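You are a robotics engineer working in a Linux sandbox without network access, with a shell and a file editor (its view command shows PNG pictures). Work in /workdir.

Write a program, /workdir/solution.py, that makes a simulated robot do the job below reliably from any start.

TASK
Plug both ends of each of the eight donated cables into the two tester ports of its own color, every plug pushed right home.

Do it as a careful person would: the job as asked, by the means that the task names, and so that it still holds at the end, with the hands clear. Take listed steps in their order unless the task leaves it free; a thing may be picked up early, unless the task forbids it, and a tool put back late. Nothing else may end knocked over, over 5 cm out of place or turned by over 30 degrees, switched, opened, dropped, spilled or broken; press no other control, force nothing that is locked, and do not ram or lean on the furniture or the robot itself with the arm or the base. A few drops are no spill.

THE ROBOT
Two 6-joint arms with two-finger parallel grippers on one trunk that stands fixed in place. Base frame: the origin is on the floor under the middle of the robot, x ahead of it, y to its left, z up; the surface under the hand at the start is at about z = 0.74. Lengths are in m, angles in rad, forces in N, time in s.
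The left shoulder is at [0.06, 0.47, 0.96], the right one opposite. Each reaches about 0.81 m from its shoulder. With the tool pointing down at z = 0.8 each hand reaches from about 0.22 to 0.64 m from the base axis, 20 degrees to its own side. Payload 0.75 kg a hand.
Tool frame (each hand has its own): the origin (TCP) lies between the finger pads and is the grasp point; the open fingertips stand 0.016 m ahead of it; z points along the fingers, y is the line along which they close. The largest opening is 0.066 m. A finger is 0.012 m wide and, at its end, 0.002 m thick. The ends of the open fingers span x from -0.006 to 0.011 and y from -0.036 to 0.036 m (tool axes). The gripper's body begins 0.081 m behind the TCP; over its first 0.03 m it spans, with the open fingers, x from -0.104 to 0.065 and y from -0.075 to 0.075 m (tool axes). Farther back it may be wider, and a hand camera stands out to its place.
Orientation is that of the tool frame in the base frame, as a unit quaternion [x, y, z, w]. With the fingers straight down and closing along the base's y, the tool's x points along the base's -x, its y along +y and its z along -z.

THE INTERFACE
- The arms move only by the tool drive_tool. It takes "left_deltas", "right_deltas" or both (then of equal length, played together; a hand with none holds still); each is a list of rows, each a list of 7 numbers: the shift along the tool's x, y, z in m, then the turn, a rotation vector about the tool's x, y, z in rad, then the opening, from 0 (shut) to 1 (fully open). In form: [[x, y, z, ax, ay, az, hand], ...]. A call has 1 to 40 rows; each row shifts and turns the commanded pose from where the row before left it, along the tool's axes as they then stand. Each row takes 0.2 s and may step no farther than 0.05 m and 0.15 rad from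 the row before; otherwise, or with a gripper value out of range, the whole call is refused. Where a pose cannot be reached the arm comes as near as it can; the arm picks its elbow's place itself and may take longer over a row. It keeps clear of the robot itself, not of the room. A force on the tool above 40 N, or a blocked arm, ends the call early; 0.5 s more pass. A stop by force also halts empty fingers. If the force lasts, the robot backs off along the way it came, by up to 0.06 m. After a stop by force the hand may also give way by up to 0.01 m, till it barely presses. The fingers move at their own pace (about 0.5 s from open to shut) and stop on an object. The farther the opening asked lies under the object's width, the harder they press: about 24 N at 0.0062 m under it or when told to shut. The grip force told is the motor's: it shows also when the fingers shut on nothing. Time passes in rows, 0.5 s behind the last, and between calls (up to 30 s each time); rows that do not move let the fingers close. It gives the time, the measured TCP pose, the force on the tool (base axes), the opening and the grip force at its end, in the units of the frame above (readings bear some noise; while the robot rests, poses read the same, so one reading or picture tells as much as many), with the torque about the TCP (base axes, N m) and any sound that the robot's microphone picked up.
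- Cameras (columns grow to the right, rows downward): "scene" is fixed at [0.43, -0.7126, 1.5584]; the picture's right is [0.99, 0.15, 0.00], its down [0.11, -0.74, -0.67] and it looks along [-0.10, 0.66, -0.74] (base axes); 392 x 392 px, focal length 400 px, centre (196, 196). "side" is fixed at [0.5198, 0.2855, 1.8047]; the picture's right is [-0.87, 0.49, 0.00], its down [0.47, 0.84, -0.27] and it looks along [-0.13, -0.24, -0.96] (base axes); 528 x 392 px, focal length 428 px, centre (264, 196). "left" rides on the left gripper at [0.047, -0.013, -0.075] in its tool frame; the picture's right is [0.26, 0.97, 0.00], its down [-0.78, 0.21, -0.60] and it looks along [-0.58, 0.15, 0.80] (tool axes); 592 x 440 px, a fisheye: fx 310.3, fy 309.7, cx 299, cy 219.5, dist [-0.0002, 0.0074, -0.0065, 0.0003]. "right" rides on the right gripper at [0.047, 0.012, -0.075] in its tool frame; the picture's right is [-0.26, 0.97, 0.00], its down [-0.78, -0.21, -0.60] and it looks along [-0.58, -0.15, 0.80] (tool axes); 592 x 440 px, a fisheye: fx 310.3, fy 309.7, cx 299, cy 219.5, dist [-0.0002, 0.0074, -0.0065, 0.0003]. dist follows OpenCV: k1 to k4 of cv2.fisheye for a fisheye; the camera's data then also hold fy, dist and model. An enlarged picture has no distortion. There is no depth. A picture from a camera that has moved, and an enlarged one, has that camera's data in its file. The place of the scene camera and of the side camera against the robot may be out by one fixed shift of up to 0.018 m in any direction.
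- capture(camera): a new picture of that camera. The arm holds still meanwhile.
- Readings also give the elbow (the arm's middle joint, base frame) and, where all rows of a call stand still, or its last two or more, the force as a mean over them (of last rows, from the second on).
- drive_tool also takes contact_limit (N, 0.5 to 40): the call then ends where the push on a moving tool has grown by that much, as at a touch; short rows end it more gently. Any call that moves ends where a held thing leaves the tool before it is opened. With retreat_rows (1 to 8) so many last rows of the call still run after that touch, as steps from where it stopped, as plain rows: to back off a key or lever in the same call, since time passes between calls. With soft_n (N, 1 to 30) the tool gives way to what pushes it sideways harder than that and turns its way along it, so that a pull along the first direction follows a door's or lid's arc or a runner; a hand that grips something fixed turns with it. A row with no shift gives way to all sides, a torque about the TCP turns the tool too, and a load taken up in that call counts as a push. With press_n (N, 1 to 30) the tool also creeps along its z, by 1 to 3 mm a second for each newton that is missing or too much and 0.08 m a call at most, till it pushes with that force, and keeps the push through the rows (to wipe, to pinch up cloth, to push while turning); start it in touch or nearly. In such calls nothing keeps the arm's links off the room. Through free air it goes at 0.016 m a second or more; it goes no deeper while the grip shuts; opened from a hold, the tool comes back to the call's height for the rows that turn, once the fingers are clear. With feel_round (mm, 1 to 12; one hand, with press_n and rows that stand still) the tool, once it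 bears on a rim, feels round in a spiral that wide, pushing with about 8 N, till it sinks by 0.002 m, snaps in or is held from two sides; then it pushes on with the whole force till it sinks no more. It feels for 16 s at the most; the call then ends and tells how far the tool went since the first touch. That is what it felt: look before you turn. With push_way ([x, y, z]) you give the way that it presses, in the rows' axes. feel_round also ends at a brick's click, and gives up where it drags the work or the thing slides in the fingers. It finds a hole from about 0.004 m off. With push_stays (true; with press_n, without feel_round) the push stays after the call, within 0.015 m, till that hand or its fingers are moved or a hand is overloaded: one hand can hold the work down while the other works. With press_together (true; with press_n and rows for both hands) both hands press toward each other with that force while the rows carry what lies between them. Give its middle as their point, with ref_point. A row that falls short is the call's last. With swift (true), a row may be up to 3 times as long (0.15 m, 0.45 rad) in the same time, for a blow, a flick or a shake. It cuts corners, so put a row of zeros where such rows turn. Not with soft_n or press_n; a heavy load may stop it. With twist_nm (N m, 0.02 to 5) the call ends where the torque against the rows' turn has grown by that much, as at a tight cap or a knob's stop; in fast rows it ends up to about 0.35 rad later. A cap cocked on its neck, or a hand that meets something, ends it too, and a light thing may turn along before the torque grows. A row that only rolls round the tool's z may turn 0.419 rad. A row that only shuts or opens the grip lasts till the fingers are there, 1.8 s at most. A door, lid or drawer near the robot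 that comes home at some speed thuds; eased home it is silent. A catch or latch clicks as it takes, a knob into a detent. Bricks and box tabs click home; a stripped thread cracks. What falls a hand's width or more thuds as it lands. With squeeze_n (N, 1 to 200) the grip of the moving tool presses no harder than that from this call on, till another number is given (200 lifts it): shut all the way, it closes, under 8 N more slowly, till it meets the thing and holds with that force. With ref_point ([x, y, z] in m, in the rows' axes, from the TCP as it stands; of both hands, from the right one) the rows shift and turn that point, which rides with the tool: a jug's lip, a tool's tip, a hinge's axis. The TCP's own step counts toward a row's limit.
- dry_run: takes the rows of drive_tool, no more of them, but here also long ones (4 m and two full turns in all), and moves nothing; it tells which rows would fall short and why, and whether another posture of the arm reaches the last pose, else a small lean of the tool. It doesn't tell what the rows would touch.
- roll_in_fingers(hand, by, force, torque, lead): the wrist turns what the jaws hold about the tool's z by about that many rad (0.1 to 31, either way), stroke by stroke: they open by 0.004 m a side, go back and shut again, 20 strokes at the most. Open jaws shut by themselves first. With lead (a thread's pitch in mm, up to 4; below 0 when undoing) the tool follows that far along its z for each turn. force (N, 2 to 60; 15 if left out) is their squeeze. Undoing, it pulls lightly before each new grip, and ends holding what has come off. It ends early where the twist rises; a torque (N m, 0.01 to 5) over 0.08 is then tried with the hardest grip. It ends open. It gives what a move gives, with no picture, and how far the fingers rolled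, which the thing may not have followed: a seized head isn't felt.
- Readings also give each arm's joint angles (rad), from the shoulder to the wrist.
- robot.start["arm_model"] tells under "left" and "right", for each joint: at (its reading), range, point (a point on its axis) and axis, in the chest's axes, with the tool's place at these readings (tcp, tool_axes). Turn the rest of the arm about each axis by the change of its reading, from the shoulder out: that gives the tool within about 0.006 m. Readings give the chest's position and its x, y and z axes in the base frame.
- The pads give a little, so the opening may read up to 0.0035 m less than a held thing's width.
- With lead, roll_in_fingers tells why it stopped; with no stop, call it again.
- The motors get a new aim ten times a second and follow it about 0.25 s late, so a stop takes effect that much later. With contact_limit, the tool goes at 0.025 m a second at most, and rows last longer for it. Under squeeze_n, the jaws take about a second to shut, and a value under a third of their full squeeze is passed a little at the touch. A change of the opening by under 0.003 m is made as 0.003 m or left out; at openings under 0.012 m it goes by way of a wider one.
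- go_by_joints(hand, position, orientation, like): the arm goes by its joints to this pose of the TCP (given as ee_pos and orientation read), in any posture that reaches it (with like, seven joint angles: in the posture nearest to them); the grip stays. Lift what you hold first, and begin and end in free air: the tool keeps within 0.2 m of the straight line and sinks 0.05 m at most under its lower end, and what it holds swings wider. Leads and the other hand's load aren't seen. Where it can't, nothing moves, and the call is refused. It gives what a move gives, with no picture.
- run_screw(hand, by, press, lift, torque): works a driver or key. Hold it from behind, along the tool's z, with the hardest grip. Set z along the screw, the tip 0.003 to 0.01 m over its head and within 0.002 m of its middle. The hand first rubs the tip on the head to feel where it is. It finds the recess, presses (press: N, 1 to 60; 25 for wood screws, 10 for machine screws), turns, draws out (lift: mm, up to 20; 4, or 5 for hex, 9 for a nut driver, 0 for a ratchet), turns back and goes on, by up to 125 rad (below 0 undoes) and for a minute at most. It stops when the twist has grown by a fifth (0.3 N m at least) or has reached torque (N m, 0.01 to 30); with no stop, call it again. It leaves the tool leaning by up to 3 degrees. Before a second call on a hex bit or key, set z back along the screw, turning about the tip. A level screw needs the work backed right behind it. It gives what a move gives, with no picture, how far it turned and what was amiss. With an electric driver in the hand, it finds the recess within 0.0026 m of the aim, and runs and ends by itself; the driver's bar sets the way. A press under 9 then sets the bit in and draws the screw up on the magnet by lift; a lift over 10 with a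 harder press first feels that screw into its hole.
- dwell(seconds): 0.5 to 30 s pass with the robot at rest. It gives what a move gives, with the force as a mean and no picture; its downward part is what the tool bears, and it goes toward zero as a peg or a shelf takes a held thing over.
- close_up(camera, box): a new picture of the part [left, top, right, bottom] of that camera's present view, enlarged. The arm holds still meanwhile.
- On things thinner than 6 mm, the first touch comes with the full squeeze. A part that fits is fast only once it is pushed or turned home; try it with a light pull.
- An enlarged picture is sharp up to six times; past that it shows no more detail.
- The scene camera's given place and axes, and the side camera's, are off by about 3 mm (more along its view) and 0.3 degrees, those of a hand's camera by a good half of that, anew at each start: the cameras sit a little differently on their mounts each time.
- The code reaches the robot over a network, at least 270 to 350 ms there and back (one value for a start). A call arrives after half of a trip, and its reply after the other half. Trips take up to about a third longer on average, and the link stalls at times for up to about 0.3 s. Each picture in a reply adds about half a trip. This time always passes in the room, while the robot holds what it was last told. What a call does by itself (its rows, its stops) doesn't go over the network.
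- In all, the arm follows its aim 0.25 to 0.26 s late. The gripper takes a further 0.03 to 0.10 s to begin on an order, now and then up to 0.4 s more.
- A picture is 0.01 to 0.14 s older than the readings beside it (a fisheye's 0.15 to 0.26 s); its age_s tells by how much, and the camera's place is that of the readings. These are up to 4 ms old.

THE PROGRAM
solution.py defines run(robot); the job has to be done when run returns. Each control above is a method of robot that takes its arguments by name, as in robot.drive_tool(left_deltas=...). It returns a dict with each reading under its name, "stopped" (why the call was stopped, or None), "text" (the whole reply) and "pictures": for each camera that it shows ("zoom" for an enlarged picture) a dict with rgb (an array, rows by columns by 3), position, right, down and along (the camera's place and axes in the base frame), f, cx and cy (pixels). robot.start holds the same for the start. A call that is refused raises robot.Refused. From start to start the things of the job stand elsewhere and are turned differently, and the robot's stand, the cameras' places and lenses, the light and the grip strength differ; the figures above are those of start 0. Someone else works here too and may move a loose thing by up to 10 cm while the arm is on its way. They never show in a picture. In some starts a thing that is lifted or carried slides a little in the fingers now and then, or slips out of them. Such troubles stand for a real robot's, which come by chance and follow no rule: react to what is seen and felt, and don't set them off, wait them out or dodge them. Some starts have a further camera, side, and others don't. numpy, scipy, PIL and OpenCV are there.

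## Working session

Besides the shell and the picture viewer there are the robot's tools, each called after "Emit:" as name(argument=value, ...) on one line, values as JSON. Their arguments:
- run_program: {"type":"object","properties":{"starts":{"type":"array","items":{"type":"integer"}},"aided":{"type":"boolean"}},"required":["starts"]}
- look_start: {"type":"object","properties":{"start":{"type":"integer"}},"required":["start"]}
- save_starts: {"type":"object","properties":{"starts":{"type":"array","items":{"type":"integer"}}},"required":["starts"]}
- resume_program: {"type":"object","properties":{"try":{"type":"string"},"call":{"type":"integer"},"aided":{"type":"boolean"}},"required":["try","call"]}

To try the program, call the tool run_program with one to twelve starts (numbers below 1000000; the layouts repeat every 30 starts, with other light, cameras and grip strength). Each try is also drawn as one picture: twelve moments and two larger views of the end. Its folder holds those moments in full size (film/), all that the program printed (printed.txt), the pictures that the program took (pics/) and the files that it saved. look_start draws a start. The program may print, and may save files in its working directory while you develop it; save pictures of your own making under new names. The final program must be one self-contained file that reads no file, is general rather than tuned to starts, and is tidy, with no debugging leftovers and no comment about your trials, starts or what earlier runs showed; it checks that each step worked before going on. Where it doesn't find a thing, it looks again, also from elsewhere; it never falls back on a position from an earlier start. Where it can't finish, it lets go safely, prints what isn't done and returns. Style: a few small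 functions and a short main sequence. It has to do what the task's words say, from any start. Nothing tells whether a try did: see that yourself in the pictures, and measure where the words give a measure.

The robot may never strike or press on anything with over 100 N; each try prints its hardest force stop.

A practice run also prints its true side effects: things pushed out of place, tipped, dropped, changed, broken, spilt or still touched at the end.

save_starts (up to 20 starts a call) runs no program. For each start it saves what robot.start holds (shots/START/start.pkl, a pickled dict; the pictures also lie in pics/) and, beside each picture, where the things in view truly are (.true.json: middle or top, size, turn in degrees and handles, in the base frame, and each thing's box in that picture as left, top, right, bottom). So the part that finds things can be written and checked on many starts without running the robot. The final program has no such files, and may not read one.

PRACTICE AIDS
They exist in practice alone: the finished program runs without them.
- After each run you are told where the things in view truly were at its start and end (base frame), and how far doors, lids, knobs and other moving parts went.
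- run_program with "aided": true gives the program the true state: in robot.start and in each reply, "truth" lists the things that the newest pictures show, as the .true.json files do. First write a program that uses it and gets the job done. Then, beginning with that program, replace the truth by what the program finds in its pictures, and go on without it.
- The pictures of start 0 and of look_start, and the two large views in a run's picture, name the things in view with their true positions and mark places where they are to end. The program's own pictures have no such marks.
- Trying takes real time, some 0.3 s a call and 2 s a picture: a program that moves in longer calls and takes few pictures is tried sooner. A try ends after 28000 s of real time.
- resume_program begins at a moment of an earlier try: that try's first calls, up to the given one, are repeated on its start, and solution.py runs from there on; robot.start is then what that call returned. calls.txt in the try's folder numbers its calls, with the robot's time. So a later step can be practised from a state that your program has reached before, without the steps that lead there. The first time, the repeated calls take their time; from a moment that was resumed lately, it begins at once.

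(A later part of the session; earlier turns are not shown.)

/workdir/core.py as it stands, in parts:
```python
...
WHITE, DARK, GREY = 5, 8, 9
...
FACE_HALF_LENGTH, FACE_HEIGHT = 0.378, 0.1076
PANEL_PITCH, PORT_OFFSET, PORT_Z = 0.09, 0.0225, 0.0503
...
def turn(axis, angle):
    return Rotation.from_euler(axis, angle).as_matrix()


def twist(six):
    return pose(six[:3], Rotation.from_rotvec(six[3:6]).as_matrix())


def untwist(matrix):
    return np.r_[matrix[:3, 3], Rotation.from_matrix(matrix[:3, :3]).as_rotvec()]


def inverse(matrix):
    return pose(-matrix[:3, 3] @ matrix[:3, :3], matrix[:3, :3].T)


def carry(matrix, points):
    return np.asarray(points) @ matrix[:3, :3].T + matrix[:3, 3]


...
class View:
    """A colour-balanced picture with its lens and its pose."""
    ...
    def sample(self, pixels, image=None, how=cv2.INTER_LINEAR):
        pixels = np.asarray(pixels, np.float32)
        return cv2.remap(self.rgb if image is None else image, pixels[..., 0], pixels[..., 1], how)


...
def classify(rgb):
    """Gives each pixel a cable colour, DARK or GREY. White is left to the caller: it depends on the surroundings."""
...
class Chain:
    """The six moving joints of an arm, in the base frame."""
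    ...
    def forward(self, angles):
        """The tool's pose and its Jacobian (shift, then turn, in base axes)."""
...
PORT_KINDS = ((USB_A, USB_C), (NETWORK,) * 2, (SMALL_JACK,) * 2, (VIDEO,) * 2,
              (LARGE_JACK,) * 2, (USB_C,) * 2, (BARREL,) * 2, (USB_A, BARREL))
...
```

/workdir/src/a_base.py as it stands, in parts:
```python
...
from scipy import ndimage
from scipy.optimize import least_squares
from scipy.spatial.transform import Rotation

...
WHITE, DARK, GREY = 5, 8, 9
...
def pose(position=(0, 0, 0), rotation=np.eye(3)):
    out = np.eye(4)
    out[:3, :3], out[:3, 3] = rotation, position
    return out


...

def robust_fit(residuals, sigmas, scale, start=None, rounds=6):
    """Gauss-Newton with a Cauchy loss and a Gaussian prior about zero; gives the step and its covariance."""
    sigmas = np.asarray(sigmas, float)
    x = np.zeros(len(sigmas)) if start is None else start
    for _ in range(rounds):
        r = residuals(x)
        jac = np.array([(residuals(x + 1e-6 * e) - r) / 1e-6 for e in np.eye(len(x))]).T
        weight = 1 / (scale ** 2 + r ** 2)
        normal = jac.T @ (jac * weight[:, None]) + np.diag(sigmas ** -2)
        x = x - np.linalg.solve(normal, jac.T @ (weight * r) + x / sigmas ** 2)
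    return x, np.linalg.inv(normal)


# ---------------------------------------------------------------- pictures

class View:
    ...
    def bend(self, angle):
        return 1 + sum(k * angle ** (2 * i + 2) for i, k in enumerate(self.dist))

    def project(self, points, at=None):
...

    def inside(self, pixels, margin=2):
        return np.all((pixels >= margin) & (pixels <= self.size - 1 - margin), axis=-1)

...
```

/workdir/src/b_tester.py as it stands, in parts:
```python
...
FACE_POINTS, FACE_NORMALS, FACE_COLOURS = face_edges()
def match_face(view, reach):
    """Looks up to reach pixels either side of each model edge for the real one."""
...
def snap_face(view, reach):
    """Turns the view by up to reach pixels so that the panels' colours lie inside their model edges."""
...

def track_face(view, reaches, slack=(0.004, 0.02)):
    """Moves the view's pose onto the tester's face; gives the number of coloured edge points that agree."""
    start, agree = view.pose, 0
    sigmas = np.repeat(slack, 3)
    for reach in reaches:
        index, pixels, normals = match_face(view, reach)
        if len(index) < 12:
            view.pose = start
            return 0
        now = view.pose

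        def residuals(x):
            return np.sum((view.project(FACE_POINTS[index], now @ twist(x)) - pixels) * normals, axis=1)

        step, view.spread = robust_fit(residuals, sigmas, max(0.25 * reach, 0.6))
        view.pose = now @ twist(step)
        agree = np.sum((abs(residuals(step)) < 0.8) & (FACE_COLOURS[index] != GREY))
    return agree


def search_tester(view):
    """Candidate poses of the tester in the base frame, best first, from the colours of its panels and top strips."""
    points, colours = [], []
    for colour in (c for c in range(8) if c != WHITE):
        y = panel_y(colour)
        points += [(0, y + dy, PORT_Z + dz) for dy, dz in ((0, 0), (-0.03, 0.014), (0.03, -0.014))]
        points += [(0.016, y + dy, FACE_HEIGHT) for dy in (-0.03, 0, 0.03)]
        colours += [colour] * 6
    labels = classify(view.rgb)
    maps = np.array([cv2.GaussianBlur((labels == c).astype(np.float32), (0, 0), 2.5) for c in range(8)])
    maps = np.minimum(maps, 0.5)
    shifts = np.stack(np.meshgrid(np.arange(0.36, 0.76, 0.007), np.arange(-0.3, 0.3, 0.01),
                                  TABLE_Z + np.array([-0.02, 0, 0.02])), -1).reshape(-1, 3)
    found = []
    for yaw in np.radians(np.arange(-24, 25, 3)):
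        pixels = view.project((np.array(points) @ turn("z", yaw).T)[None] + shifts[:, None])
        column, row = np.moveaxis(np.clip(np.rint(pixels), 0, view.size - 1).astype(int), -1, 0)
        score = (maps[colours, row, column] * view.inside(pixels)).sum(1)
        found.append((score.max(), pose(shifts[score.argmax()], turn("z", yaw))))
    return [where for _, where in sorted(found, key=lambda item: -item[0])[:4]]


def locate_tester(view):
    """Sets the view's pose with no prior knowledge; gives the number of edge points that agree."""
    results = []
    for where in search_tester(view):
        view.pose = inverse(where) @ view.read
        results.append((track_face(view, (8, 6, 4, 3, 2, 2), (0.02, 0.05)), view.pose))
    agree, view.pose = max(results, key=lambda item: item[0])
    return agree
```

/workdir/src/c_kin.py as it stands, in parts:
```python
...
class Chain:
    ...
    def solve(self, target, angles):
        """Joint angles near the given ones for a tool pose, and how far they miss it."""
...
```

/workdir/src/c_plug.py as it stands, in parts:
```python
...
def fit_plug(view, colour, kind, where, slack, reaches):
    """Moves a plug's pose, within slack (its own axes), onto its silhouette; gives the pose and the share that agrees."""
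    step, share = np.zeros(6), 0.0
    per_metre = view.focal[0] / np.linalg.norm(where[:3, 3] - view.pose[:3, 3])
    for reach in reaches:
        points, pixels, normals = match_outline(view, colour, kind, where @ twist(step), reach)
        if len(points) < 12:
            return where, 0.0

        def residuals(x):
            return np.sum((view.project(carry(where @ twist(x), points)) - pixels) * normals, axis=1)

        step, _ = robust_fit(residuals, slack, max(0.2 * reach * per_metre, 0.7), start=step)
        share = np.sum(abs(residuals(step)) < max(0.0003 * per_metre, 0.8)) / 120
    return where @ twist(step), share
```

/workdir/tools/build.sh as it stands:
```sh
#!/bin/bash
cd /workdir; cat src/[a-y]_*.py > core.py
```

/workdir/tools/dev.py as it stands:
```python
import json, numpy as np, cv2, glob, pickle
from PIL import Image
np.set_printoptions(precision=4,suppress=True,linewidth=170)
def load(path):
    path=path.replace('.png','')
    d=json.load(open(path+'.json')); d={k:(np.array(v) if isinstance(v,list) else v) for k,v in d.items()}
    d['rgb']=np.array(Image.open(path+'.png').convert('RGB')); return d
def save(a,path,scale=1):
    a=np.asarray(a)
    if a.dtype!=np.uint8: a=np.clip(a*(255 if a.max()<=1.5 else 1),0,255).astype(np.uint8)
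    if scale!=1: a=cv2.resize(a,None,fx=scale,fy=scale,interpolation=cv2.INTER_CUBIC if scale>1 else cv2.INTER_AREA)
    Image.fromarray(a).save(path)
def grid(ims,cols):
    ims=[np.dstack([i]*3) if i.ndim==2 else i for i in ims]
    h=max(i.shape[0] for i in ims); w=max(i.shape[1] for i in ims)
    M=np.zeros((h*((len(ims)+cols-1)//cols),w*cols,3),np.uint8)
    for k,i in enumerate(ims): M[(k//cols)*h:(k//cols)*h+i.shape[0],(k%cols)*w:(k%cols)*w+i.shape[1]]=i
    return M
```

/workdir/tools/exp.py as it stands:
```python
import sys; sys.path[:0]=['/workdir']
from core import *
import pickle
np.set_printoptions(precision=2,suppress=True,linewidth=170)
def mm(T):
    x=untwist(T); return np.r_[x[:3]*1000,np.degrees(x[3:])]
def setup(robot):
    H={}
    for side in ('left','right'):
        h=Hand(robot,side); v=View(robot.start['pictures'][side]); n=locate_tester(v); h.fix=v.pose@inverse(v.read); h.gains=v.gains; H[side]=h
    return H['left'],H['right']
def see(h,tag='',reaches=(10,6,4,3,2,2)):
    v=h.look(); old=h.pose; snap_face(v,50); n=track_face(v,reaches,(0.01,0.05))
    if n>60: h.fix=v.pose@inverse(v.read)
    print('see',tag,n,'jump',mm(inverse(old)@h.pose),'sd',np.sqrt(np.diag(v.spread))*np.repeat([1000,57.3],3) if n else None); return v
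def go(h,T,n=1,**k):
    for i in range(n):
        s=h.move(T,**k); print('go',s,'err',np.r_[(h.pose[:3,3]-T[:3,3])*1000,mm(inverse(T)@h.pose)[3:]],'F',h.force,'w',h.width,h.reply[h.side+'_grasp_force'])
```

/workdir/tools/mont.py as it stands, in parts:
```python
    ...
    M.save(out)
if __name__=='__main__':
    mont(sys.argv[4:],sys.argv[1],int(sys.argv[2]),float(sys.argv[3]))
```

```bash
cd /workdir; cat > tools/fitkin.py <<'E'
import sys; sys.path[:0]=['/workdir','/workdir/tools']
from exp import *
for run in ('runs/009_start0','runs/009_start7'):
    log,start=pickle.load(open(run+'/log.pkl','rb'))
    for side in ('right','left'):
        L=[l for l in log if l['side']==side and l['spread'] is not None and len(l['m'][0])>100]
        ch=Chain(start,side)
        print(run,side,len(L))
        print(' fk-read', np.abs([mm(inverse(ch.forward(l['q'])[0])@l['read']) for l in L]).max(0))
        mount=inverse(L[0]['read'])@L[0]['vread']
        def model(x,l,nx):
            T,J=ch.forward(l['q'])
            dq=x[12:18].copy()
            k=18
            if nx>=1:
                grav=J[2]  # torque of unit down force at tcp
                dq=dq+x[18:24]*grav
            if nx>=2:
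                dq=dq+x[24:30]*(l['q']-q0)
            if nx>=3:
                dq=dq+x[30:36]*(J[:3].T@l['F'])
            T2=ch.forward(l['q']+dq)[0]
            tool=T2@inverse(T)@l['read']
            return F0@twist(x[:6])@tool@inverse(l['read'])@l['vread']@twist(x[6:12])
        F0=L[5]['vpose']@inverse(L[5]['vread']); q0=np.mean([l['q'] for l in L],0)
        for nx in (0,1,2,3):
            sig=np.r_[[.03]*3,[.1]*3,[.003]*3,[.005]*3,[.04]*6,[.1]*6,[.03]*6,[.003]*6][:18+6*nx]
            def res(x):
                out=[]
                for l in L:
                    P=model(x,l,nx); idx,pix,nor=l['m']
                    e=untwist(inverse(l['vpose'])@P)
                    W=np.linalg.cholesky(np.linalg.inv(l['spread']+np.diag(np.r_[[.0003]*3,[.001]*3]**2))).T
                    out.append(W@e)
                return np.r_[np.concatenate(out),x/sig]
            r=least_squares(res,np.zeros(len(sig)),loss='soft_l1',x_scale=sig)
            E=np.array([ (lambda A,B: np.r_[(A[:3,3]-B[:3,3])*1000, np.degrees(Rotation.from_matrix(A[:3,:3]@B[:3,:3].T).as_rotvec())])(model(r.x,l,nx)@inverse(mount),l['vpose']@inverse(mount)) for l in L])
            print(' nx',nx,'cost %.0f'%r.cost,'rms',np.sqrt((E**2).mean(0)),'max',abs(E).max(0))
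            print('    mount',r.x[6:9]*1000,np.degrees(r.x[9:12]),'dq',np.degrees(r.x[12:18]),r.x[18:]*1000)
E
time python3 tools/fitkin.py
```

```text
runs/009_start0 right 36
 fk-read [0.7  0.55 0.61 0.12 0.14 0.16]
 nx 0 cost 52 rms [0.49 0.84 0.62 0.07 0.26 0.3 ] max [1.25 4.72 2.44 0.34 0.73 1.73]
    mount [1.41 1.45 2.52] [ 0.17 -0.15 -0.11] dq [ 0.01  0.69 -0.28 -2.41 -0.02  0.2 ] []
 nx 1 cost 52 rms [0.48 0.84 0.61 0.07 0.25 0.3 ] max [1.23 4.74 2.38 0.34 0.72 1.74]
    mount [1.35 1.15 2.9 ] [ 0.14 -0.12 -0.1 ] dq [-0.    1.   -0.37 -2.4  -0.09  0.21] [  0.     5.85  -3.07  -7.96 -11.17  -0.08]
 nx 2 cost 51 rms [0.47 0.84 0.6  0.07 0.25 0.31] max [1.31 4.73 2.35 0.35 0.71 1.76]
    mount [1.53 1.56 2.56] [ 0.16 -0.15 -0.12] dq [ 0.    0.72 -0.33 -2.33 -0.07  0.14] [ -0.   -12.59  14.3    7.47 -26.67  -0.11  -2.34  -6.     0.35  -1.14   2.33  -1.16]
 nx 3 cost 50 rms [0.47 0.84 0.59 0.07 0.24 0.31] max [1.29 4.74 2.31 0.36 0.7  1.77]
    mount [1.62 1.49 2.67] [ 0.18 -0.17 -0.13] dq [-0.01  0.74 -0.35 -2.33 -0.07  0.14] [ -0.   -13.2   13.52   9.31 -26.2   -0.1   -2.45  -5.94   0.62  -1.36   2.24  -1.17  -0.13   0.05  -0.04   0.52   0.23  -0.  ]
runs/009_start0 left 36
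 fk-read [0.54 0.6  0.61 0.14 0.1  0.2 ]
 nx 0 cost 41 rms [0.47 0.32 0.82 0.07 0.34 0.14] max [1.23 0.92 3.31 0.25 1.19 0.54]
    mount [-1.45  0.01 -0.9 ] [-0.13 -0.17 -0.09] dq [ 0.12  0.07 -0.13 -2.26 -1.08 -0.73] []
 nx 1 cost 39 rms [0.46 0.31 0.79 0.06 0.34 0.14] max [1.18 0.93 3.18 0.22 1.17 0.52]
    mount [-1.45 -0.42 -0.59] [-0.16 -0.23 -0.13] dq [ 0.07  0.53 -0.23 -2.29 -1.1  -0.73] [  0.     6.65  -0.98 -33.72  -0.05  -0.07]
 nx 2 cost 36 rms [0.46 0.31 0.75 0.06 0.33 0.14] max [1.2  0.9  3.1  0.2  1.15 0.48]
    mount [-1.52 -0.29 -0.87] [-0.16 -0.19 -0.11] dq [ 0.06  0.52 -0.29 -2.21 -1.1  -0.77] [ -0.     0.72   5.08 -20.41 -17.1   -0.    -0.86  -0.11   2.4    0.95   4.18   1.04]
 nx 3 cost 36 rms [0.46 0.31 0.76 0.06 0.33 0.14] max [1.22 0.88 3.13 0.2  1.15 0.48]
    mount [-1.56 -0.26 -0.9 ] [-0.16 -0.19 -0.11] dq [ 0.07  0.5  -0.29 -2.21 -1.1  -0.76] [  0.     0.46   4.87 -17.69 -15.84  -0.    -0.83  -0.21   2.46   0.94   4.41   1.17  -0.08   0.03   0.02  -0.01  -0.09  -0.01]
runs/009_start7 right 36
 fk-read [0.73 0.75 0.61 0.15 0.21 0.22]
 nx 0 cost 41 rms [0.44 0.44 0.62 0.07 0.28 0.11] max [1.28 1.84 1.86 0.35 0.73 0.34]
    mount [-0.12 -0.14 -0.24] [-0.05 -0.06 -0.03] dq [ 0.65  0.2  -0.56 -2.16 -1.28  0.26] []
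 nx 1 cost 41 rms [0.43 0.44 0.61 0.08 0.28 0.11] max [1.29 1.84 1.8  0.37 0.73 0.36]
    mount [-0.12 -0.44  0.07] [-0.08 -0.03 -0.01] dq [ 0.64  0.43 -0.57 -2.17 -1.33  0.27] [  0.     3.33   1.58 -17.27 -13.29  -0.04]
 nx 2 cost 40 rms [0.42 0.44 0.6  0.08 0.28 0.11] max [1.27 1.77 1.81 0.37 0.73 0.37]
    mount [ 0.12 -0.19 -0.11] [-0.07 -0.06 -0.05] dq [ 0.64  0.18 -0.5  -2.13 -1.36  0.21] [  0.   -12.64  17.88 -16.48 -33.46  -0.04  -2.01  -4.8    0.62  -0.09   2.53  -1.  ]
 nx 3 cost 39 rms [0.42 0.43 0.6  0.08 0.27 0.11] max [1.23 1.74 1.8  0.36 0.73 0.37]
    mount [ 0.16 -0.12 -0.21] [-0.05 -0.07 -0.05] dq [ 0.64  0.19 -0.51 -2.11 -1.36  0.22] [  0.   -12.81  17.96 -11.5  -32.92  -0.04  -2.16  -4.69   1.11  -0.03   2.75  -0.96  -0.05  -0.13   0.05   0.     0.06  -0.01]
runs/009_start7 left 36
 fk-read [0.78 0.62 0.83 0.14 0.16 0.18]
 nx 0 cost 45 rms [0.45 0.36 0.63 0.05 0.27 0.09] max [1.63 1.37 2.04 0.18 0.76 0.21]
    mount [ 1.06  1.42 -0.87] [ 0.04 -0.1  -0.03] dq [ 0.18  0.08 -0.25 -4.58 -1.75 -2.26] []
 nx 1 cost 44 rms [0.45 0.35 0.61 0.05 0.27 0.09] max [1.61 1.38 1.97 0.15 0.77 0.19]
    mount [ 0.89  1.55 -1.3 ] [ 0.06 -0.13 -0.05] dq [ 0.16  0.04 -0.13 -4.61 -1.65 -2.28] [ -0.    -2.38   9.38 -21.13  18.22   0.04]
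 nx 2 cost 43 rms [0.44 0.35 0.6  0.05 0.26 0.09] max [1.6  1.31 1.94 0.16 0.76 0.18]
    mount [ 0.89  1.48 -1.34] [ 0.05 -0.1  -0.03] dq [ 0.15  0.1  -0.21 -4.58 -1.69 -2.29] [  0.    -5.73  10.5  -19.46  11.63  -0.01  -0.71  -0.28   1.51   1.71   1.89   0.89]
 nx 3 cost 43 rms [0.45 0.36 0.6  0.05 0.26 0.09] max [1.6  1.31 1.99 0.17 0.75 0.18]
    mount [ 0.85  1.6  -1.53] [ 0.06 -0.11 -0.03] dq [ 0.14  0.07 -0.21 -4.56 -1.68 -2.28] [  0.    -6.72  11.28 -15.23  13.33  -0.    -0.76  -0.64   1.73   1.21   2.2    0.82   0.04   0.02   0.06   0.46  -0.07   0.  ]
real	1m3.327s
user	1m3.152s
sys	0m0.099s
```

```bash
cd /workdir; python3 - <<'E'
import re
s=open('src/a_base.py').read()
a=s.index('def robust_fit'); b=s.index('# ---------------------------------------------------------------- pictures')
s=s[:a]+'''def slopes(function, x):
    at = function(x)
    return at, np.transpose([(function(x + 1e-6 * e) - at) / 1e-6 for e in np.eye(len(x))])


def robust_fit(residuals, prior, scale, x, rounds=5):
    """Gauss-Newton from x with a Cauchy loss and a prior covariance about zero; gives the result and its covariance."""
    stiffness = np.linalg.inv(prior)
    for _ in range(rounds):
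        r, jac = slopes(residuals, x)
        weight = 1 / (scale ** 2 + r ** 2)
        normal = jac.T @ (jac * weight[:, None]) + stiffness
        x = x - np.linalg.solve(normal, jac.T @ (weight * r) + stiffness @ x)
    return x, np.linalg.inv(normal)


def spread(*sigmas):
    return np.diag(np.hstack(sigmas) ** 2)


'''+s[b:]
s=s.replace("from scipy.optimize import least_squares\n","")
s=s.replace('''    def inside(self''','''    def hit(self, pixels, height):
        """Where the rays through these pixels meet the level plane at this height."""
        flat = (np.asarray(pixels, float) - self.centre) / self.focal
        if self.dist is not None:
            radius = np.maximum(np.linalg.norm(flat, axis=-1, keepdims=True), 1e-9)
            flat = flat * np.tan(radius / self.bend(radius)) / radius
        rays = np.concatenate([flat, np.ones_like(flat[..., :1])], -1) @ self.pose[:3, :3].T
        return self.pose[:3, 3] + rays * (height - self.pose[2, 3]) / rays[..., 2:]

    def inside(self''')
open('src/a_base.py','w').write(s)

s=open('src/b_tester.py').read()
a=s.index('def track_face'); b=s.index('def search_tester')
s=s[:a]+'''def track_face(view, expected, prior, reaches):
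    """Fits the view's pose to the face, as a step from the expected pose.

    Gives the step, its covariance, and how many coloured edge points agree with it.
    """
    step, doubt, agree = untwist(inverse(expected) @ view.pose), prior, 0
    for reach in reaches:
        index, pixels, normals = match_face(view, reach)
        if len(index) < 12:
            return step, prior, 0

        def residuals(x):
            return np.sum((view.project(FACE_POINTS[index], expected @ twist(x)) - pixels) * normals, axis=1)

        step, doubt = robust_fit(residuals, prior, max(0.25 * reach, 0.7), step)
        view.pose = expected @ twist(step)
        agree = np.sum((abs(residuals(step)) < 0.8) & (FACE_COLOURS[index] != GREY))
    return step, doubt, agree


'''+s[b:]
s=s.replace("results.append((track_face(view, (8, 6, 4, 3, 2, 2), (0.02, 0.05)), view.pose))",
"agree = track_face(view, view.pose, spread([0.02] * 3, [0.05] * 3), (8, 6, 4, 3, 2, 2))[2]\n        results.append((agree, view.pose))")
open('src/b_tester.py','w').write(s)
s=open('src/c_plug.py').read()
s=s.replace("robust_fit(residuals, slack, max(0.2 * reach * per_metre, 0.7), start=step)","robust_fit(residuals, spread(slack), max(0.2 * reach * per_metre, 0.7), step)")
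open('src/c_plug.py','w').write(s)
E
cat >> src/c_kin.py <<'E'


class Calibration:
    """Learns, from every picture of the tester, how an arm's readings are off.

    The errors are the base's place in the tester's frame, an offset of each joint and the camera's seat.
    """

    def __init__(self, chain, view):
        self.chain, self.base = chain, view.pose @ inverse(view.read)
        self.errors = np.zeros(18)
        self.doubt = spread([0.04] * 3, [0.1] * 3, [0.015, 0.015, 0.015, 0.06, 0.04, 0.04], [0.0017] * 3, [0.003] * 3)

    def fix(self, angles, errors=None):
        """Takes a pose of the hand as read at these joint angles to the tester's frame."""
        errors = self.errors if errors is None else errors
        bent = self.chain.forward(angles + errors[6:12])[0] @ inverse(self.chain.forward(angles)[0])
        return self.base @ twist(errors[:6]) @ bent

    def camera(self, view, angles, errors=None):
        errors = self.errors if errors is None else errors
        return self.fix(angles, errors) @ view.read @ twist(errors[12:])

    def learn(self, view, angles):
        """Sets the view's pose, from the tester's face if it shows; tells whether it did."""
        view.pose = expected = self.camera(view, angles)
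        _, jac = slopes(lambda x: untwist(inverse(expected) @ self.camera(view, angles, x)), self.errors)
        prior = jac @ self.doubt @ jac.T + spread([0.0004] * 3, [0.0015] * 3)
        for search in (np.trace(prior[:3, :3]) > 0.003 ** 2, True):
            view.pose = expected
            if search:
                snap_face(view, 50)
            step, doubt, agree = track_face(view, expected, prior, (10, 6, 4, 3, 2, 2) if search else (5, 3, 2))
            self.last = (agree, step, step @ np.linalg.solve(prior, step))
            if agree >= 25 and step @ np.linalg.solve(prior, step) < 60:
                gain = self.doubt @ jac.T @ np.linalg.inv(prior)
                self.errors = self.errors + gain @ step
                self.doubt = self.doubt - gain @ (prior - doubt) @ gain.T
                return True
        view.pose = expected
        return False
E
bash tools/build.sh; ls runs/009_start0/pics | head -5; ls runs/009_start0/pics | wc -l; cat runs/009_start0/pics/004_right.json | head -c 900; head -20 runs/009_start0/calls.txt | cut -c1-200
```

```text
000_left.json
000_left.png
000_right.json
000_right.png
000_scene.json
152
1 5.1 s drive_tool
2 8.1 s drive_tool
3 9.3 s drive_tool
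4 9.7 s capture
5 12.1 s drive_tool
6 13.3 s drive_tool
7 13.6 s capture
8 15.1 s drive_tool
9 16.3 s drive_tool
10 16.6 s capture
11 18.8 s drive_tool
12 20.0 s drive_tool
13 20.3 s capture
14 22.7 s drive_tool
15 23.9 s drive_tool
16 24.3 s capture
17 25.9 s drive_tool
18 27.2 s drive_tool
19 27.5 s capture
20 29.6 s drive_toolcat: runs/009_start0/pics/004_right.json: No such file or directory
```

```bash
cd /workdir; cat > tools/t_cal.py <<'E'
import sys,time; sys.path[:0]=['/workdir','/workdir/tools']
from exp import *
from dev import load,glob
for run in sys.argv[1:]:
    log,start=pickle.load(open(run+'/log.pkl','rb'))
    for side in ('right','left'):
        L=[l for l in log if l['side']==side]
        files=sorted(glob.glob(run+'/pics/*_%s.png'%side))
        ch=Chain(start,side); v=View(load(files[0])); locate_tester(v); c=Calibration(ch,v); c.learn(v,ch.home)
        out=[]; t=time.time()
        for l,f in zip(L,files[1:]):
            v=View(load(f)); before=c.camera(v,l['q']); ok=c.learn(v,l['q']); after=c.camera(v,l['q'])
            # error at the nearest face point
            P=np.array([0,v.pose[1,3],PORT_Z]); e=(carry(before@inverse(v.pose),P)-P)*1000
            out.append(np.r_[ok,c.last[0],c.last[2],e,mm(inverse(before)@v.pose)])
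        out=np.array(out); print(run,side,'time',(time.time()-t)/len(L)); print(out[:4]); print('ok',out[:,0].mean(),'chi max',out[4:,2].max(),'rms',np.sqrt((out[6:,3:]**2).mean(0)),'max',abs(out[6:,3:6]).max(0))
        print('mount',c.errors[12:15]*1000,'sd',np.sqrt(np.diag(c.doubt))[12:15]*1000,'dq',np.degrees(c.errors[6:12]))
E
python3 tools/t_cal.py runs/009_start0 runs/009_start7
```

```text
runs/009_start0 right time 0.05888654126061334
[[  1.     174.       2.8054   9.6035  -5.3657   9.0308   2.8146  -7.0391  -0.447    1.3368   0.5981  -0.8914]
 [  1.     172.       4.0828  -0.104    1.2053  -0.2952  -2.0559   1.0746   0.4957   0.1363   0.2782   0.0383]
 [  1.     196.       0.6917   0.2791  -0.2414  -0.31     0.0375   0.2111  -0.3918   0.0388   0.0397  -0.0091]
 [  1.     202.       3.4896   0.0138  -0.6917  -1.35     0.6708   0.3961  -0.7248  -0.1279   0.0307   0.0396]]
ok 1.0 chi max 1.3619737407516157 rms [0.1778 0.1793 0.241  0.1528 0.1545 0.1842 0.0425 0.0284 0.0232] max [0.4131 0.4461 0.4926]
mount [1.2625 1.8495 2.2359] sd [0.5192 0.7204 0.6273] dq [ 1.0751  0.569  -0.2113 -2.377   0.03    0.1834]
runs/009_start0 left time 0.058542105886671275
[[  1.     170.       4.3776  10.1498  -0.9364   1.126    2.853   -4.2812  -6.8016   0.2031  -0.0167   1.8507]
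 [  1.     203.       1.5917   0.5821   0.5271  -0.9013  -0.3666   0.5253  -0.9883   0.0165  -0.026    0.0377]
 [  1.     173.       0.4757  -0.1397   0.1456  -0.3583  -0.2106   0.0693  -0.1416  -0.0652  -0.0026   0.0217]
 [  1.     212.       1.253   -0.4876   0.3306  -0.4292  -0.4647  -0.0667  -0.0344  -0.1062  -0.024   -0.0351]]
ok 1.0 chi max 1.3093599030107257 rms [0.1487 0.1543 0.1686 0.1223 0.1452 0.1838 0.0289 0.0264 0.0203] max [0.3586 0.3134 0.4299]
mount [-1.4388  0.001  -0.8153] sd [0.4144 0.7067 0.5857] dq [-0.0315  0.0431 -0.1155 -2.2597 -1.0588 -0.734 ]
runs/009_start7 right time 0.06120240026050144
[[  1.     163.       3.243    7.6327   4.1936   5.3121  -2.5065  -7.336   -2.3396   0.4795  -0.1378  -1.5717]
 [  1.     166.       4.783    0.641   -1.1379  -0.1725  -1.4624   0.2538  -0.2573   0.2295   0.6607   0.038 ]
 [  1.     214.       0.7601  -0.1625  -0.0036  -0.436   -0.1726   0.3931  -0.0737  -0.0094   0.0677   0.0298]
 [  1.     189.       2.3188  -0.2629  -0.0355  -0.8372  -0.0085   0.3516  -0.2157  -0.0947   0.0319   0.0939]]
ok 1.0 chi max 1.644129254591566 rms [0.2072 0.1922 0.2005 0.15   0.1425 0.2153 0.0437 0.0227 0.0339] max [0.5357 0.4955 0.3427]
mount [-0.0181  0.1717 -0.1887] sd [0.5285 0.7382 0.642 ] dq [ 1.4115  0.198  -0.5025 -2.1496 -1.2985  0.2642]
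runs/009_start7 left time 0.061686846945020885
[[  1.     119.      18.0463  21.9233  -1.7962   7.2099   7.1289 -13.509  -11.7836   0.5002   0.0073   2.6895]
 [  1.     189.      19.2108  -2.3545   2.8629  -2.5005  -3.5829   2.1692   0.3732  -0.0861   0.0023  -0.0822]
 [  1.     166.       2.493   -0.2304   0.8635  -0.7135  -0.9416   0.1982  -0.4793  -0.0601   0.0008   0.0004]
 [  1.     200.       1.3442   0.35     0.7849  -0.1351  -0.2596  -0.2227  -0.5363   0.0255  -0.0516   0.0106]]
ok 1.0 chi max 7.861628569875686 rms [0.3501 0.3044 0.322  0.2199 0.2724 0.3128 0.0435 0.0413 0.0489] max [1.26  0.819 0.789]
mount [ 0.9273  0.8892 -0.02  ] sd [0.4104 0.6943 0.5803] dq [ 1.9676 -0.0766 -0.0254 -4.5542 -1.7465 -2.1384]
```

```bash
cd /workdir; ls shots/3/pics; python3 - <<'E'
import json,glob,numpy as np
d=json.load(open(glob.glob('shots/3/pics/*scene*.true.json')[0]))
print(json.dumps(d)[:1500])
E
```

```text
000_left.json
000_left.png
000_left.true.json
000_right.json
000_right.png
000_right.true.json
000_scene.json
000_scene.png
000_scene.true.json
000_side.json
000_side.png
000_side.true.json
{"time_s": 0.0, "things": [{"name": "red cable", "centre": [0.329, 0.213, 0.743], "corners": [[0.261, 0.209, 0.742], [0.4, 0.181, 0.745], [0.411, 0.225, 0.745], [0.271, 0.235, 0.742]], "top_z": 0.745, "box": [177, 141, 221, 160]}, {"name": "red plug", "centre": [0.433, 0.222, 0.745], "size": [0.017, 0.011, 0.047], "yaw": -97.0, "tilt": 90, "foot_top_z": [0.74, 0.751], "box": [221, 146, 237, 154]}, {"name": "red plug", "centre": [0.42, 0.178, 0.745], "size": [0.014, 0.01, 0.044], "yaw": -97.0, "tilt": 90, "foot_top_z": [0.74, 0.75], "box": [215, 157, 231, 164]}, {"name": "blue cable", "centre": [0.344, 0.341, 0.743], "corners": [[0.285, 0.332, 0.742], [0.42, 0.312, 0.747], [0.418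, 0.358, 0.747], [0.289, 0.365, 0.742]], "top_z": 0.747, "box": [182, 113, 227, 129]}, {"name": "blue plug", "centre": [0.441, 0.355, 0.747], "size": [0.015, 0.014, 0.051], "yaw": -95.0, "tilt": 90, "foot_top_z": [0.74, 0.754], "box": [227, 116, 244, 123]}, {"name": "blue plug", "centre": [0.443, 0.31, 0.747], "size": [0.015, 0.014, 0.051], "yaw": -95.0, "tilt": 90, "foot_top_z": [0.74, 0.754], "box": [226, 126, 243, 133]}, {"name": "yellow cable", "centre": [0.323, 0.099, 0.743], "corners": [[0.266, 0.106, 0.742], [0.27, 0.073, 0.742], [0.396, 0.089, 0.746], [0.393, 0.134, 0.746]], "top_z": 0.746, "box": [162, 170, 211, 187]}, {"name": "yellow plug", "centre": [0.417, 0.139, 0.746], "size": [0.012, 0.012, 0.052], "yaw": -79.0, "tilt": 90, "foot_top_z": [0.74, 0.752], "box": [211, 168, 230, 173]}, {"na
```

```bash
cd /workdir; cat > tools/t_top.py <<'E'
import sys,time; sys.path[:0]=['/workdir','/workdir/tools']
from exp import *
from dev import load,glob,save,grid
ims=[]
for s in sys.argv[1:]:
    row=[]
    for side in ('left','right'):
        v=View(load('shots/%s/pics/000_%s.png'%(s,side))); locate_tester(v)
        X,Y=np.meshgrid(np.arange(0.02,-0.36,-0.001),np.arange(0.45,-0.45,-0.001),indexing='ij')
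        im=v.sample(v.project(np.dstack([X,Y,0*X+0.006])))
        row.append(im[:,:450] if side=='left' else im[:,450:])
    ims.append((np.clip(np.hstack(row),0,1)*255).astype(np.uint8))
save(grid(ims,2),'v/top.png')
E
python3 tools/t_top.py 0 1 2 3 4 5
```

```text
(no output)
```

View /workdir/v/top.png

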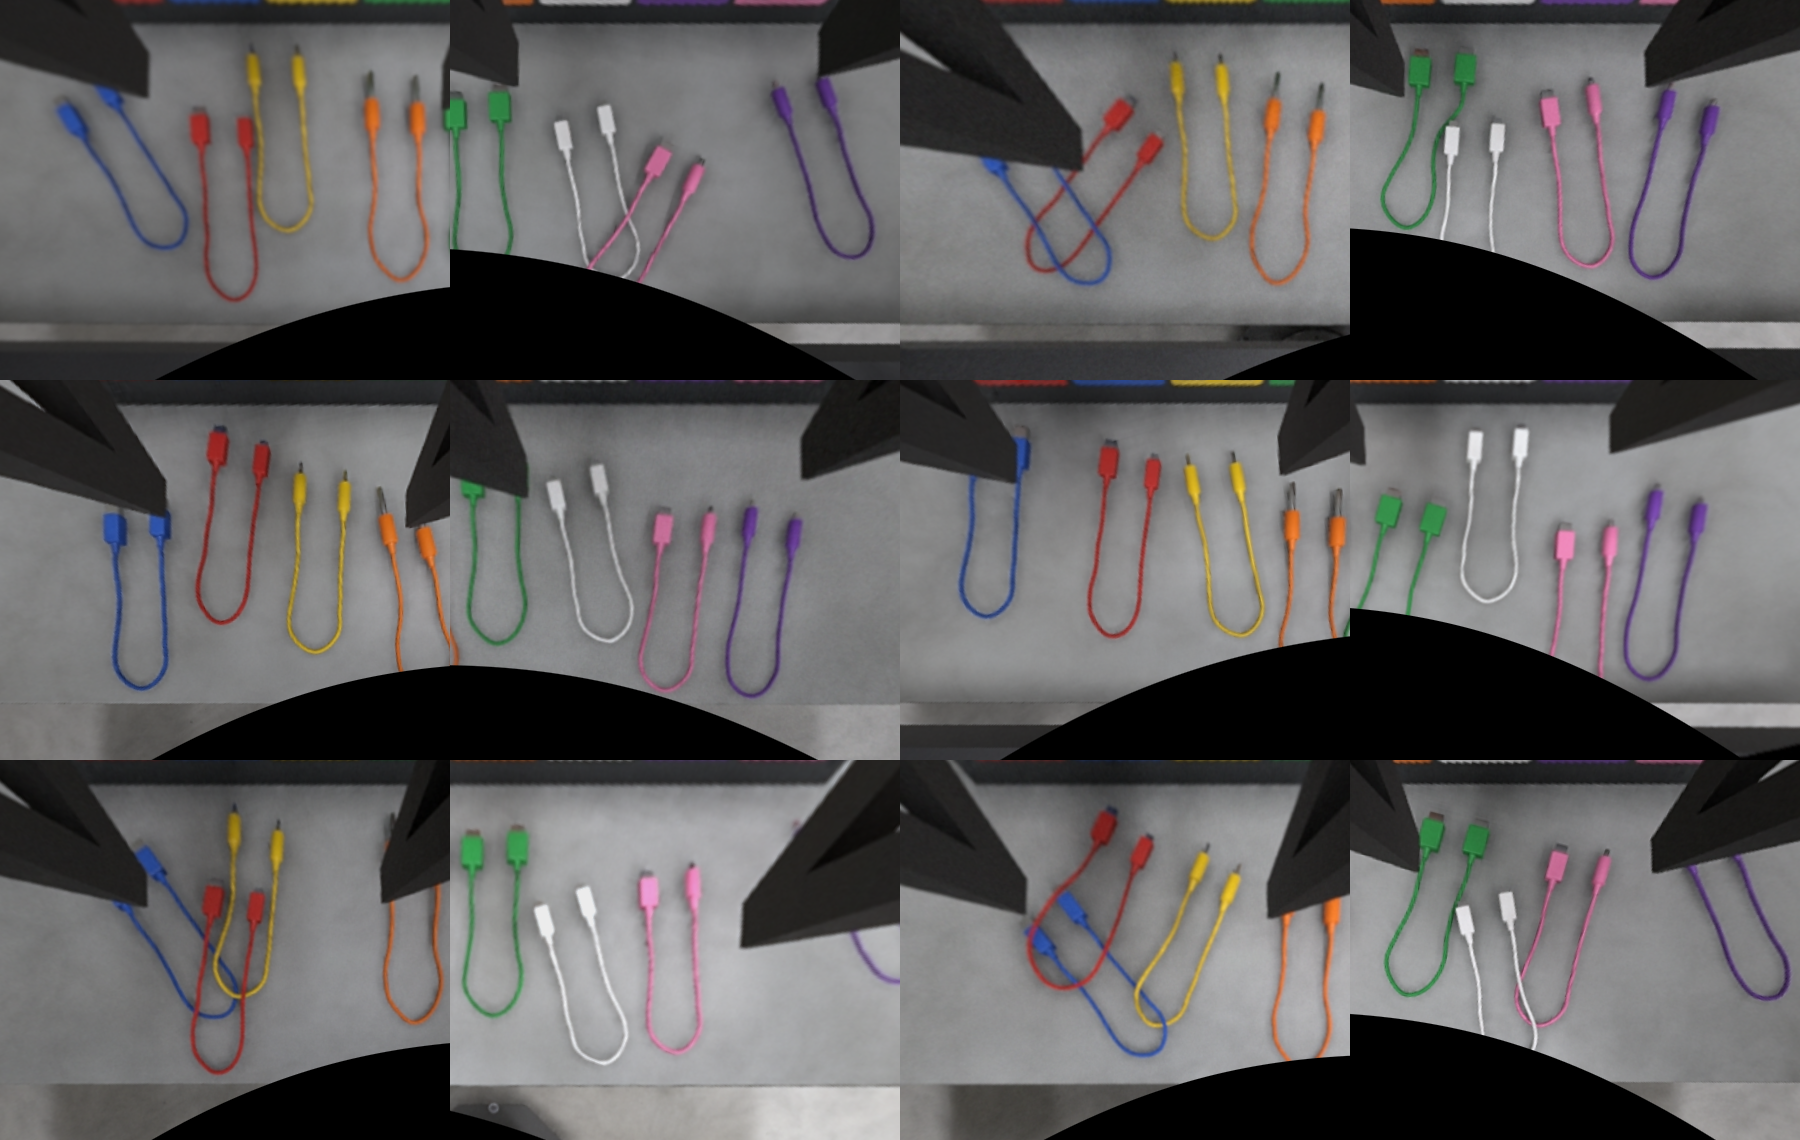

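```bash
cd /workdir; python3 - <<'E'
import json,glob,numpy as np
for s in range(30):
    d=json.load(open(glob.glob('shots/%d/pics/*scene*.true.json'%s)[0]))
    P=[t for t in d['things'] if 'plug' in t['name']]
    print(s,' '.join('%s:%d/%d/%d'%(t['name'][0],t['yaw']+90,t['tilt'],round((t['foot_top_z'][0]-.74)*1000)) for t in P))
E
```

```text
0 r:4/90/0 r:4/90/0 b:32/90/0 b:32/90/0 y:5/90/0 y:5/90/0 g:2/90/0 g:2/90/0 o:3/90/0 o:3/90/0
1 r:-39/90/0 r:-35/90/0 b:33/89/0 b:33/89/0 y:5/90/0 y:5/90/0 g:-4/90/0 g:-4/90/0 o:-7/90/0 o:-7/90/0
2 r:-8/90/0 r:-8/90/0 b:1/90/0 b:1/90/0 y:-3/90/0 y:-3/90/0 g:0/90/0 g:0/90/0 o:12/90/0 o:14/90/0
3 r:-7/90/0 r:-7/90/0 b:-5/90/0 b:-5/90/0 y:11/90/0 y:11/90/0 g:-16/90/0 g:-17/90/0 o:0/90/0 o:-2/90/0
4 r:-10/89/0 r:-9/88/0 b:33/90/0 b:35/90/0 y:-1/90/-1 y:-4/90/-1 g:-1/90/0 g:-1/90/0 o:0/90/0 o:0/90/0
5 r:-25/90/0 r:-25/90/0 b:39/90/0 b:37/90/0 y:-22/90/-1 y:-21/90/-1 g:-16/90/0 g:-16/90/0 o:-3/90/0 o:-3/90/0
6 r:16/90/0 r:16/90/0 b:0/90/0 b:0/90/0 y:0/90/0 y:0/90/0 g:1/90/0 g:0/90/0 o:-4/90/0 o:-4/90/0
7 r:-8/90/0 r:-8/90/0 b:-1/90/0 b:-1/90/0 y:-1/90/0 y:-1/90/0 g:-14/90/0 g:-14/90/0 o:-2/90/0 o:-2/90/0
8 r:-10/90/0 r:-10/90/0 b:-10/90/0 b:-10/90/0 y:-2/90/0 y:-2/90/0 g:7/90/0 g:7/90/0 o:-7/90/0 o:-7/90/0
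9 r:31/90/0 r:39/90/0 b:-31/90/0 b:-31/90/0 y:193/81/-4 y:158/90/-1 g:3/90/0 g:8/90/0 o:22/90/-1 o:21/90/-1
10 r:26/90/0 r:26/90/0 b:0/90/0 b:0/90/0 y:14/90/0 y:14/90/0 g:-11/90/0 g:-11/90/0 o:4/90/0 o:4/90/0
11 r:-7/90/0 r:-7/90/0 b:-7/90/0 b:-7/90/0 y:-24/90/0 y:-24/90/0 g:-1/90/0 g:-1/90/0 o:-10/90/0 o:-10/90/0
12 r:35/90/0 r:41/90/0 b:-29/90/0 b:-29/90/0 y:0/88/-1 y:-7/90/-1 g:17/90/0 g:17/90/0 o:-3/90/0 o:-3/90/0
13 r:4/90/0 r:-2/90/0 b:5/90/0 b:5/90/0 y:1/90/0 y:0/90/0 g:-9/89/0 g:-9/90/0 o:21/90/0 o:21/90/0
14 r:-20/90/0 r:-20/90/0 b:-29/90/0 b:-29/90/0 y:-17/90/0 y:-17/90/0 g:0/90/0 g:4/90/0 o:-6/90/0 o:-6/90/0
15 r:-5/90/0 r:-6/88/0 b:-11/90/0 b:-11/90/0 y:19/90/0 y:19/90/0 g:-4/90/0 g:-4/90/0 o:-2/90/0 o:-1/90/0
16 r:-22/90/0 r:-22/90/0 b:-15/90/0 b:-15/90/0 y:-16/90/0 y:-16/90/0 g:-3/90/0 g:-3/90/0 o:0/90/0 o:0/90/0
17 r:36/90/0 r:36/90/0 b:9/90/0 b:9/90/0 y:-3/89/-1 y:-5/89/-1 g:1/90/0 g:1/90/0 o:-14/90/0 o:-14/90/0
18 r:20/90/0 r:20/90/0 b:9/90/0 b:9/90/0 y:12/90/0 y:24/90/0 g:6/90/0 g:6/90/0 o:-19/89/-1 o:-15/90/0
19 r:1/90/0 r:1/90/0 b:36/90/0 b:36/90/0 y:3/90/0 y:3/90/0 g:21/90/0 g:21/90/0 o:7/90/0 o:7/90/0
20 r:-8/90/0 r:-8/90/0 b:4/90/0 b:4/90/0 y:-11/90/0 y:-11/90/0 g:3/90/0 g:3/90/0 o:-7/90/0 o:-7/90/0
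21 r:-22/90/0 r:-22/90/0 b:-11/90/0 b:-11/90/0 y:-2/90/0 y:1/90/0 g:2/90/0 g:2/90/0 o:-23/90/0 o:-20/90/0
22 r:10/90/0 r:10/90/0 b:1/90/0 b:1/90/0 y:6/90/0 y:6/90/0 g:8/90/0 g:9/88/0 o:5/90/0 o:5/90/0
23 r:-17/90/0 r:-17/90/0 b:-23/90/0 b:-23/90/0 y:-16/90/0 y:-16/90/0 g:-2/90/0 g:-2/90/0 o:9/90/0 o:9/90/0
24 r:-15/90/0 r:-15/90/0 b:-4/90/0 b:-4/90/0 y:-4/90/0 y:-4/90/0 g:19/90/0 g:20/90/0 o:10/90/0 o:10/90/0
25 r:-5/90/0 r:-5/90/0 b:5/90/0 b:5/90/0 y:9/90/0 y:9/90/0 g:-4/90/0 g:-4/90/0 o:-5/90/0 o:-5/90/0
26 r:17/90/0 r:17/90/0 b:-1/90/0 b:-1/90/0 y:0/90/0 y:0/90/0 g:27/90/0 g:26/90/0 o:-4/90/0 o:-4/90/0
27 r:35/90/0 r:35/90/0 b:-21/90/0 b:-21/90/0 y:1/90/0 y:1/90/0 g:4/90/0 g:4/90/0 o:-7/90/0 o:-7/90/0
28 r:-2/90/0 r:-2/90/0 b:-7/90/0 b:-7/90/0 y:22/90/0 y:26/90/0 g:2/90/0 g:2/90/0 o:-8/90/-1 o:-12/90/-1
29 r:-30/90/0 r:-29/90/0 b:0/90/0 b:1/90/0 y:-9/90/0 y:-9/90/0 g:-9/90/0 g:-9/90/0 o:6/90/0 o:6/90/0
```

```bash
cd /workdir; cat > src/c_spot.py <<'E'


# ---------------------------------------------------------------- the table from above

class TableMap:
    """What a view shows on the table, as colour labels on a millimetre grid; rows run along x, columns along y."""

    ORIGIN, SHAPE = np.array([-0.42, -0.56]), (460, 1120)

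    def __init__(self, view):
        x, y = np.indices(self.SHAPE) * 0.001 + self.ORIGIN[:, None, None]
        pixels = view.project(np.dstack([x, y, np.full(self.SHAPE, 0.006)]))
        rgb = view.sample(pixels)
        self.labels = classify(rgb)
        self.seen = view.inside(pixels) & ((x < -0.006) | (abs(y) > FACE_HALF_LENGTH + 0.01))
        light = cv2.GaussianBlur(rgb.min(2), (0, 0), 0.8)
        around = cv2.morphologyEx(light, cv2.MORPH_OPEN, np.ones((35, 35)))
        table = cv2.medianBlur((255 * light.clip(0, 1)).astype(np.uint8), 61) / 255
        self.labels[(self.labels == GREY) & (light > 1.13 * np.maximum(around, table) + 0.02)] = WHITE
        self.labels[~self.seen] = DARK

    def cells(self, points):
        return np.clip(np.rint((points[..., :2] - self.ORIGIN) * 1000), 0, np.array(self.SHAPE) - 1).astype(int)

    def read(self, grid, points):
        return grid[tuple(np.moveaxis(self.cells(points), -1, 0))]


def patch(x_range, y_range, mirror=False):
    points = np.mgrid[x_range[0]:x_range[1] + 0.1:2, y_range[0]:y_range[1] + 0.1:2].reshape(2, -1).T / 1000
    return np.vstack([points, points * (1, -1)]) if mirror else points


def spot_plugs(table, colour):
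    """Rough poses of this colour's plugs, each with its score, best first."""
    mine = (table.labels == colour).astype(np.float32)
    bulk = cv2.GaussianBlur(mine, (0, 0), 4)
    evidence = cv2.GaussianBlur(mine + 0.4 * ((table.labels != colour) & (table.labels != GREY)), (0, 0), 0.8)
    half = 500 * max(kind.width for kind in PORT_KINDS[colour])
    core = 500 * min(kind.width for kind in PORT_KINDS[colour]) // 1 - 1
    parts = ((patch((-11, 11), (-core, core)), 1), (patch((-11, 11), (half + 2, half + 4), True), -0.5),
             (patch((-24, -16), (-1, 1)), 0.3), (patch((-26, -19), (6, 8), True), -0.3),
             (patch((16, 20), (-4, 4)), -0.4))
    points = np.vstack([part for part, _ in parts])
    weights = np.hstack([np.full(len(part), weight / len(part)) for part, weight in parts])
    yaws, shifts = np.radians(np.arange(-180, 180, 7.5)), np.mgrid[-9:10:1.5, -9:10:1.5].reshape(2, -1).T / 1000
    turned = np.array([points @ turn("z", yaw)[:2, :2].T for yaw in yaws])
    peaks = np.argwhere((bulk > 0.5) & (bulk == cv2.dilate(bulk, np.ones((11, 11)))))
    found = []
    for peak in peaks[np.argsort(-bulk[tuple(peaks.T)])][:12] * 0.001 + table.ORIGIN:
        score = table.read(evidence, peak + shifts[:, None, None] + turned) @ weights
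        shift, yaw = np.unravel_index(score.argmax(), score.shape)
        found.append((score.max(), pose([*(peak + shifts[shift]), 0.006], turn("z", yaws[yaw]))))
    kept = []
    for score, where in sorted(found, key=lambda item: -item[0]):
        if score > 0.55 and all(np.linalg.norm(where[:2, 3] - other[:2, 3]) > 0.012 for _, other in kept):
            kept.append((score, where))
    return kept
E
bash tools/build.sh
cat > tools/t_spot.py <<'E'
import sys,time; sys.path[:0]=['/workdir','/workdir/tools']
from exp import *
from dev import load,glob,save,grid
PAL=np.array([(220,30,30),(30,60,220),(240,220,0),(0,170,50),(255,130,0),(255,255,255),(130,0,200),(255,130,190),(0,0,0),(110,110,110)],np.uint8)
def draw(t,spots):
    im=PAL[t.labels].copy()
    for c,sc,w in spots:
        a=t.cells(w[:3,3]); b=t.cells(carry(w,[0.025,0,0]))
        cv2.line(im,(int(a[1]),int(a[0])),(int(b[1]),int(b[0])),(0,255,255),1); cv2.circle(im,(int(a[1]),int(a[0])),2,(0,255,255),-1)
    im=im[::-1,::-1].copy()
    for c,sc,w in spots:
        a=t.cells(w[:3,3]); cv2.putText(im,'%d'%(sc*100),(int(t.SHAPE[1]-a[1]-8),int(t.SHAPE[0]-a[0]-28)),0,0.35,(0,255,255),1)
    return im
if __name__=='__main__':
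  ims=[]
  for s in sys.argv[1:]:
    row=[]
    for side in ('left','right'):
        v=View(load('shots/%s/pics/000_%s.png'%(s,side))); locate_tester(v)
        t0=time.time(); t=TableMap(v); t1=time.time(); sp=[(c,)+x for c in range(8) for x in spot_plugs(t,c)]; t2=time.time()
        im=draw(t,sp)[20:340]
        row.append(im[:,110:560] if side=='left' else im[:,560:1010])
    ims.append(np.hstack(row))
  print(t1-t0,t2-t1)
  save(grid(ims,2),'v/top.png')
E
python3 tools/t_spot.py 0 1 4 5 9 12 17 18
```

```text
0.09805989265441895 0.8044469356536865
```

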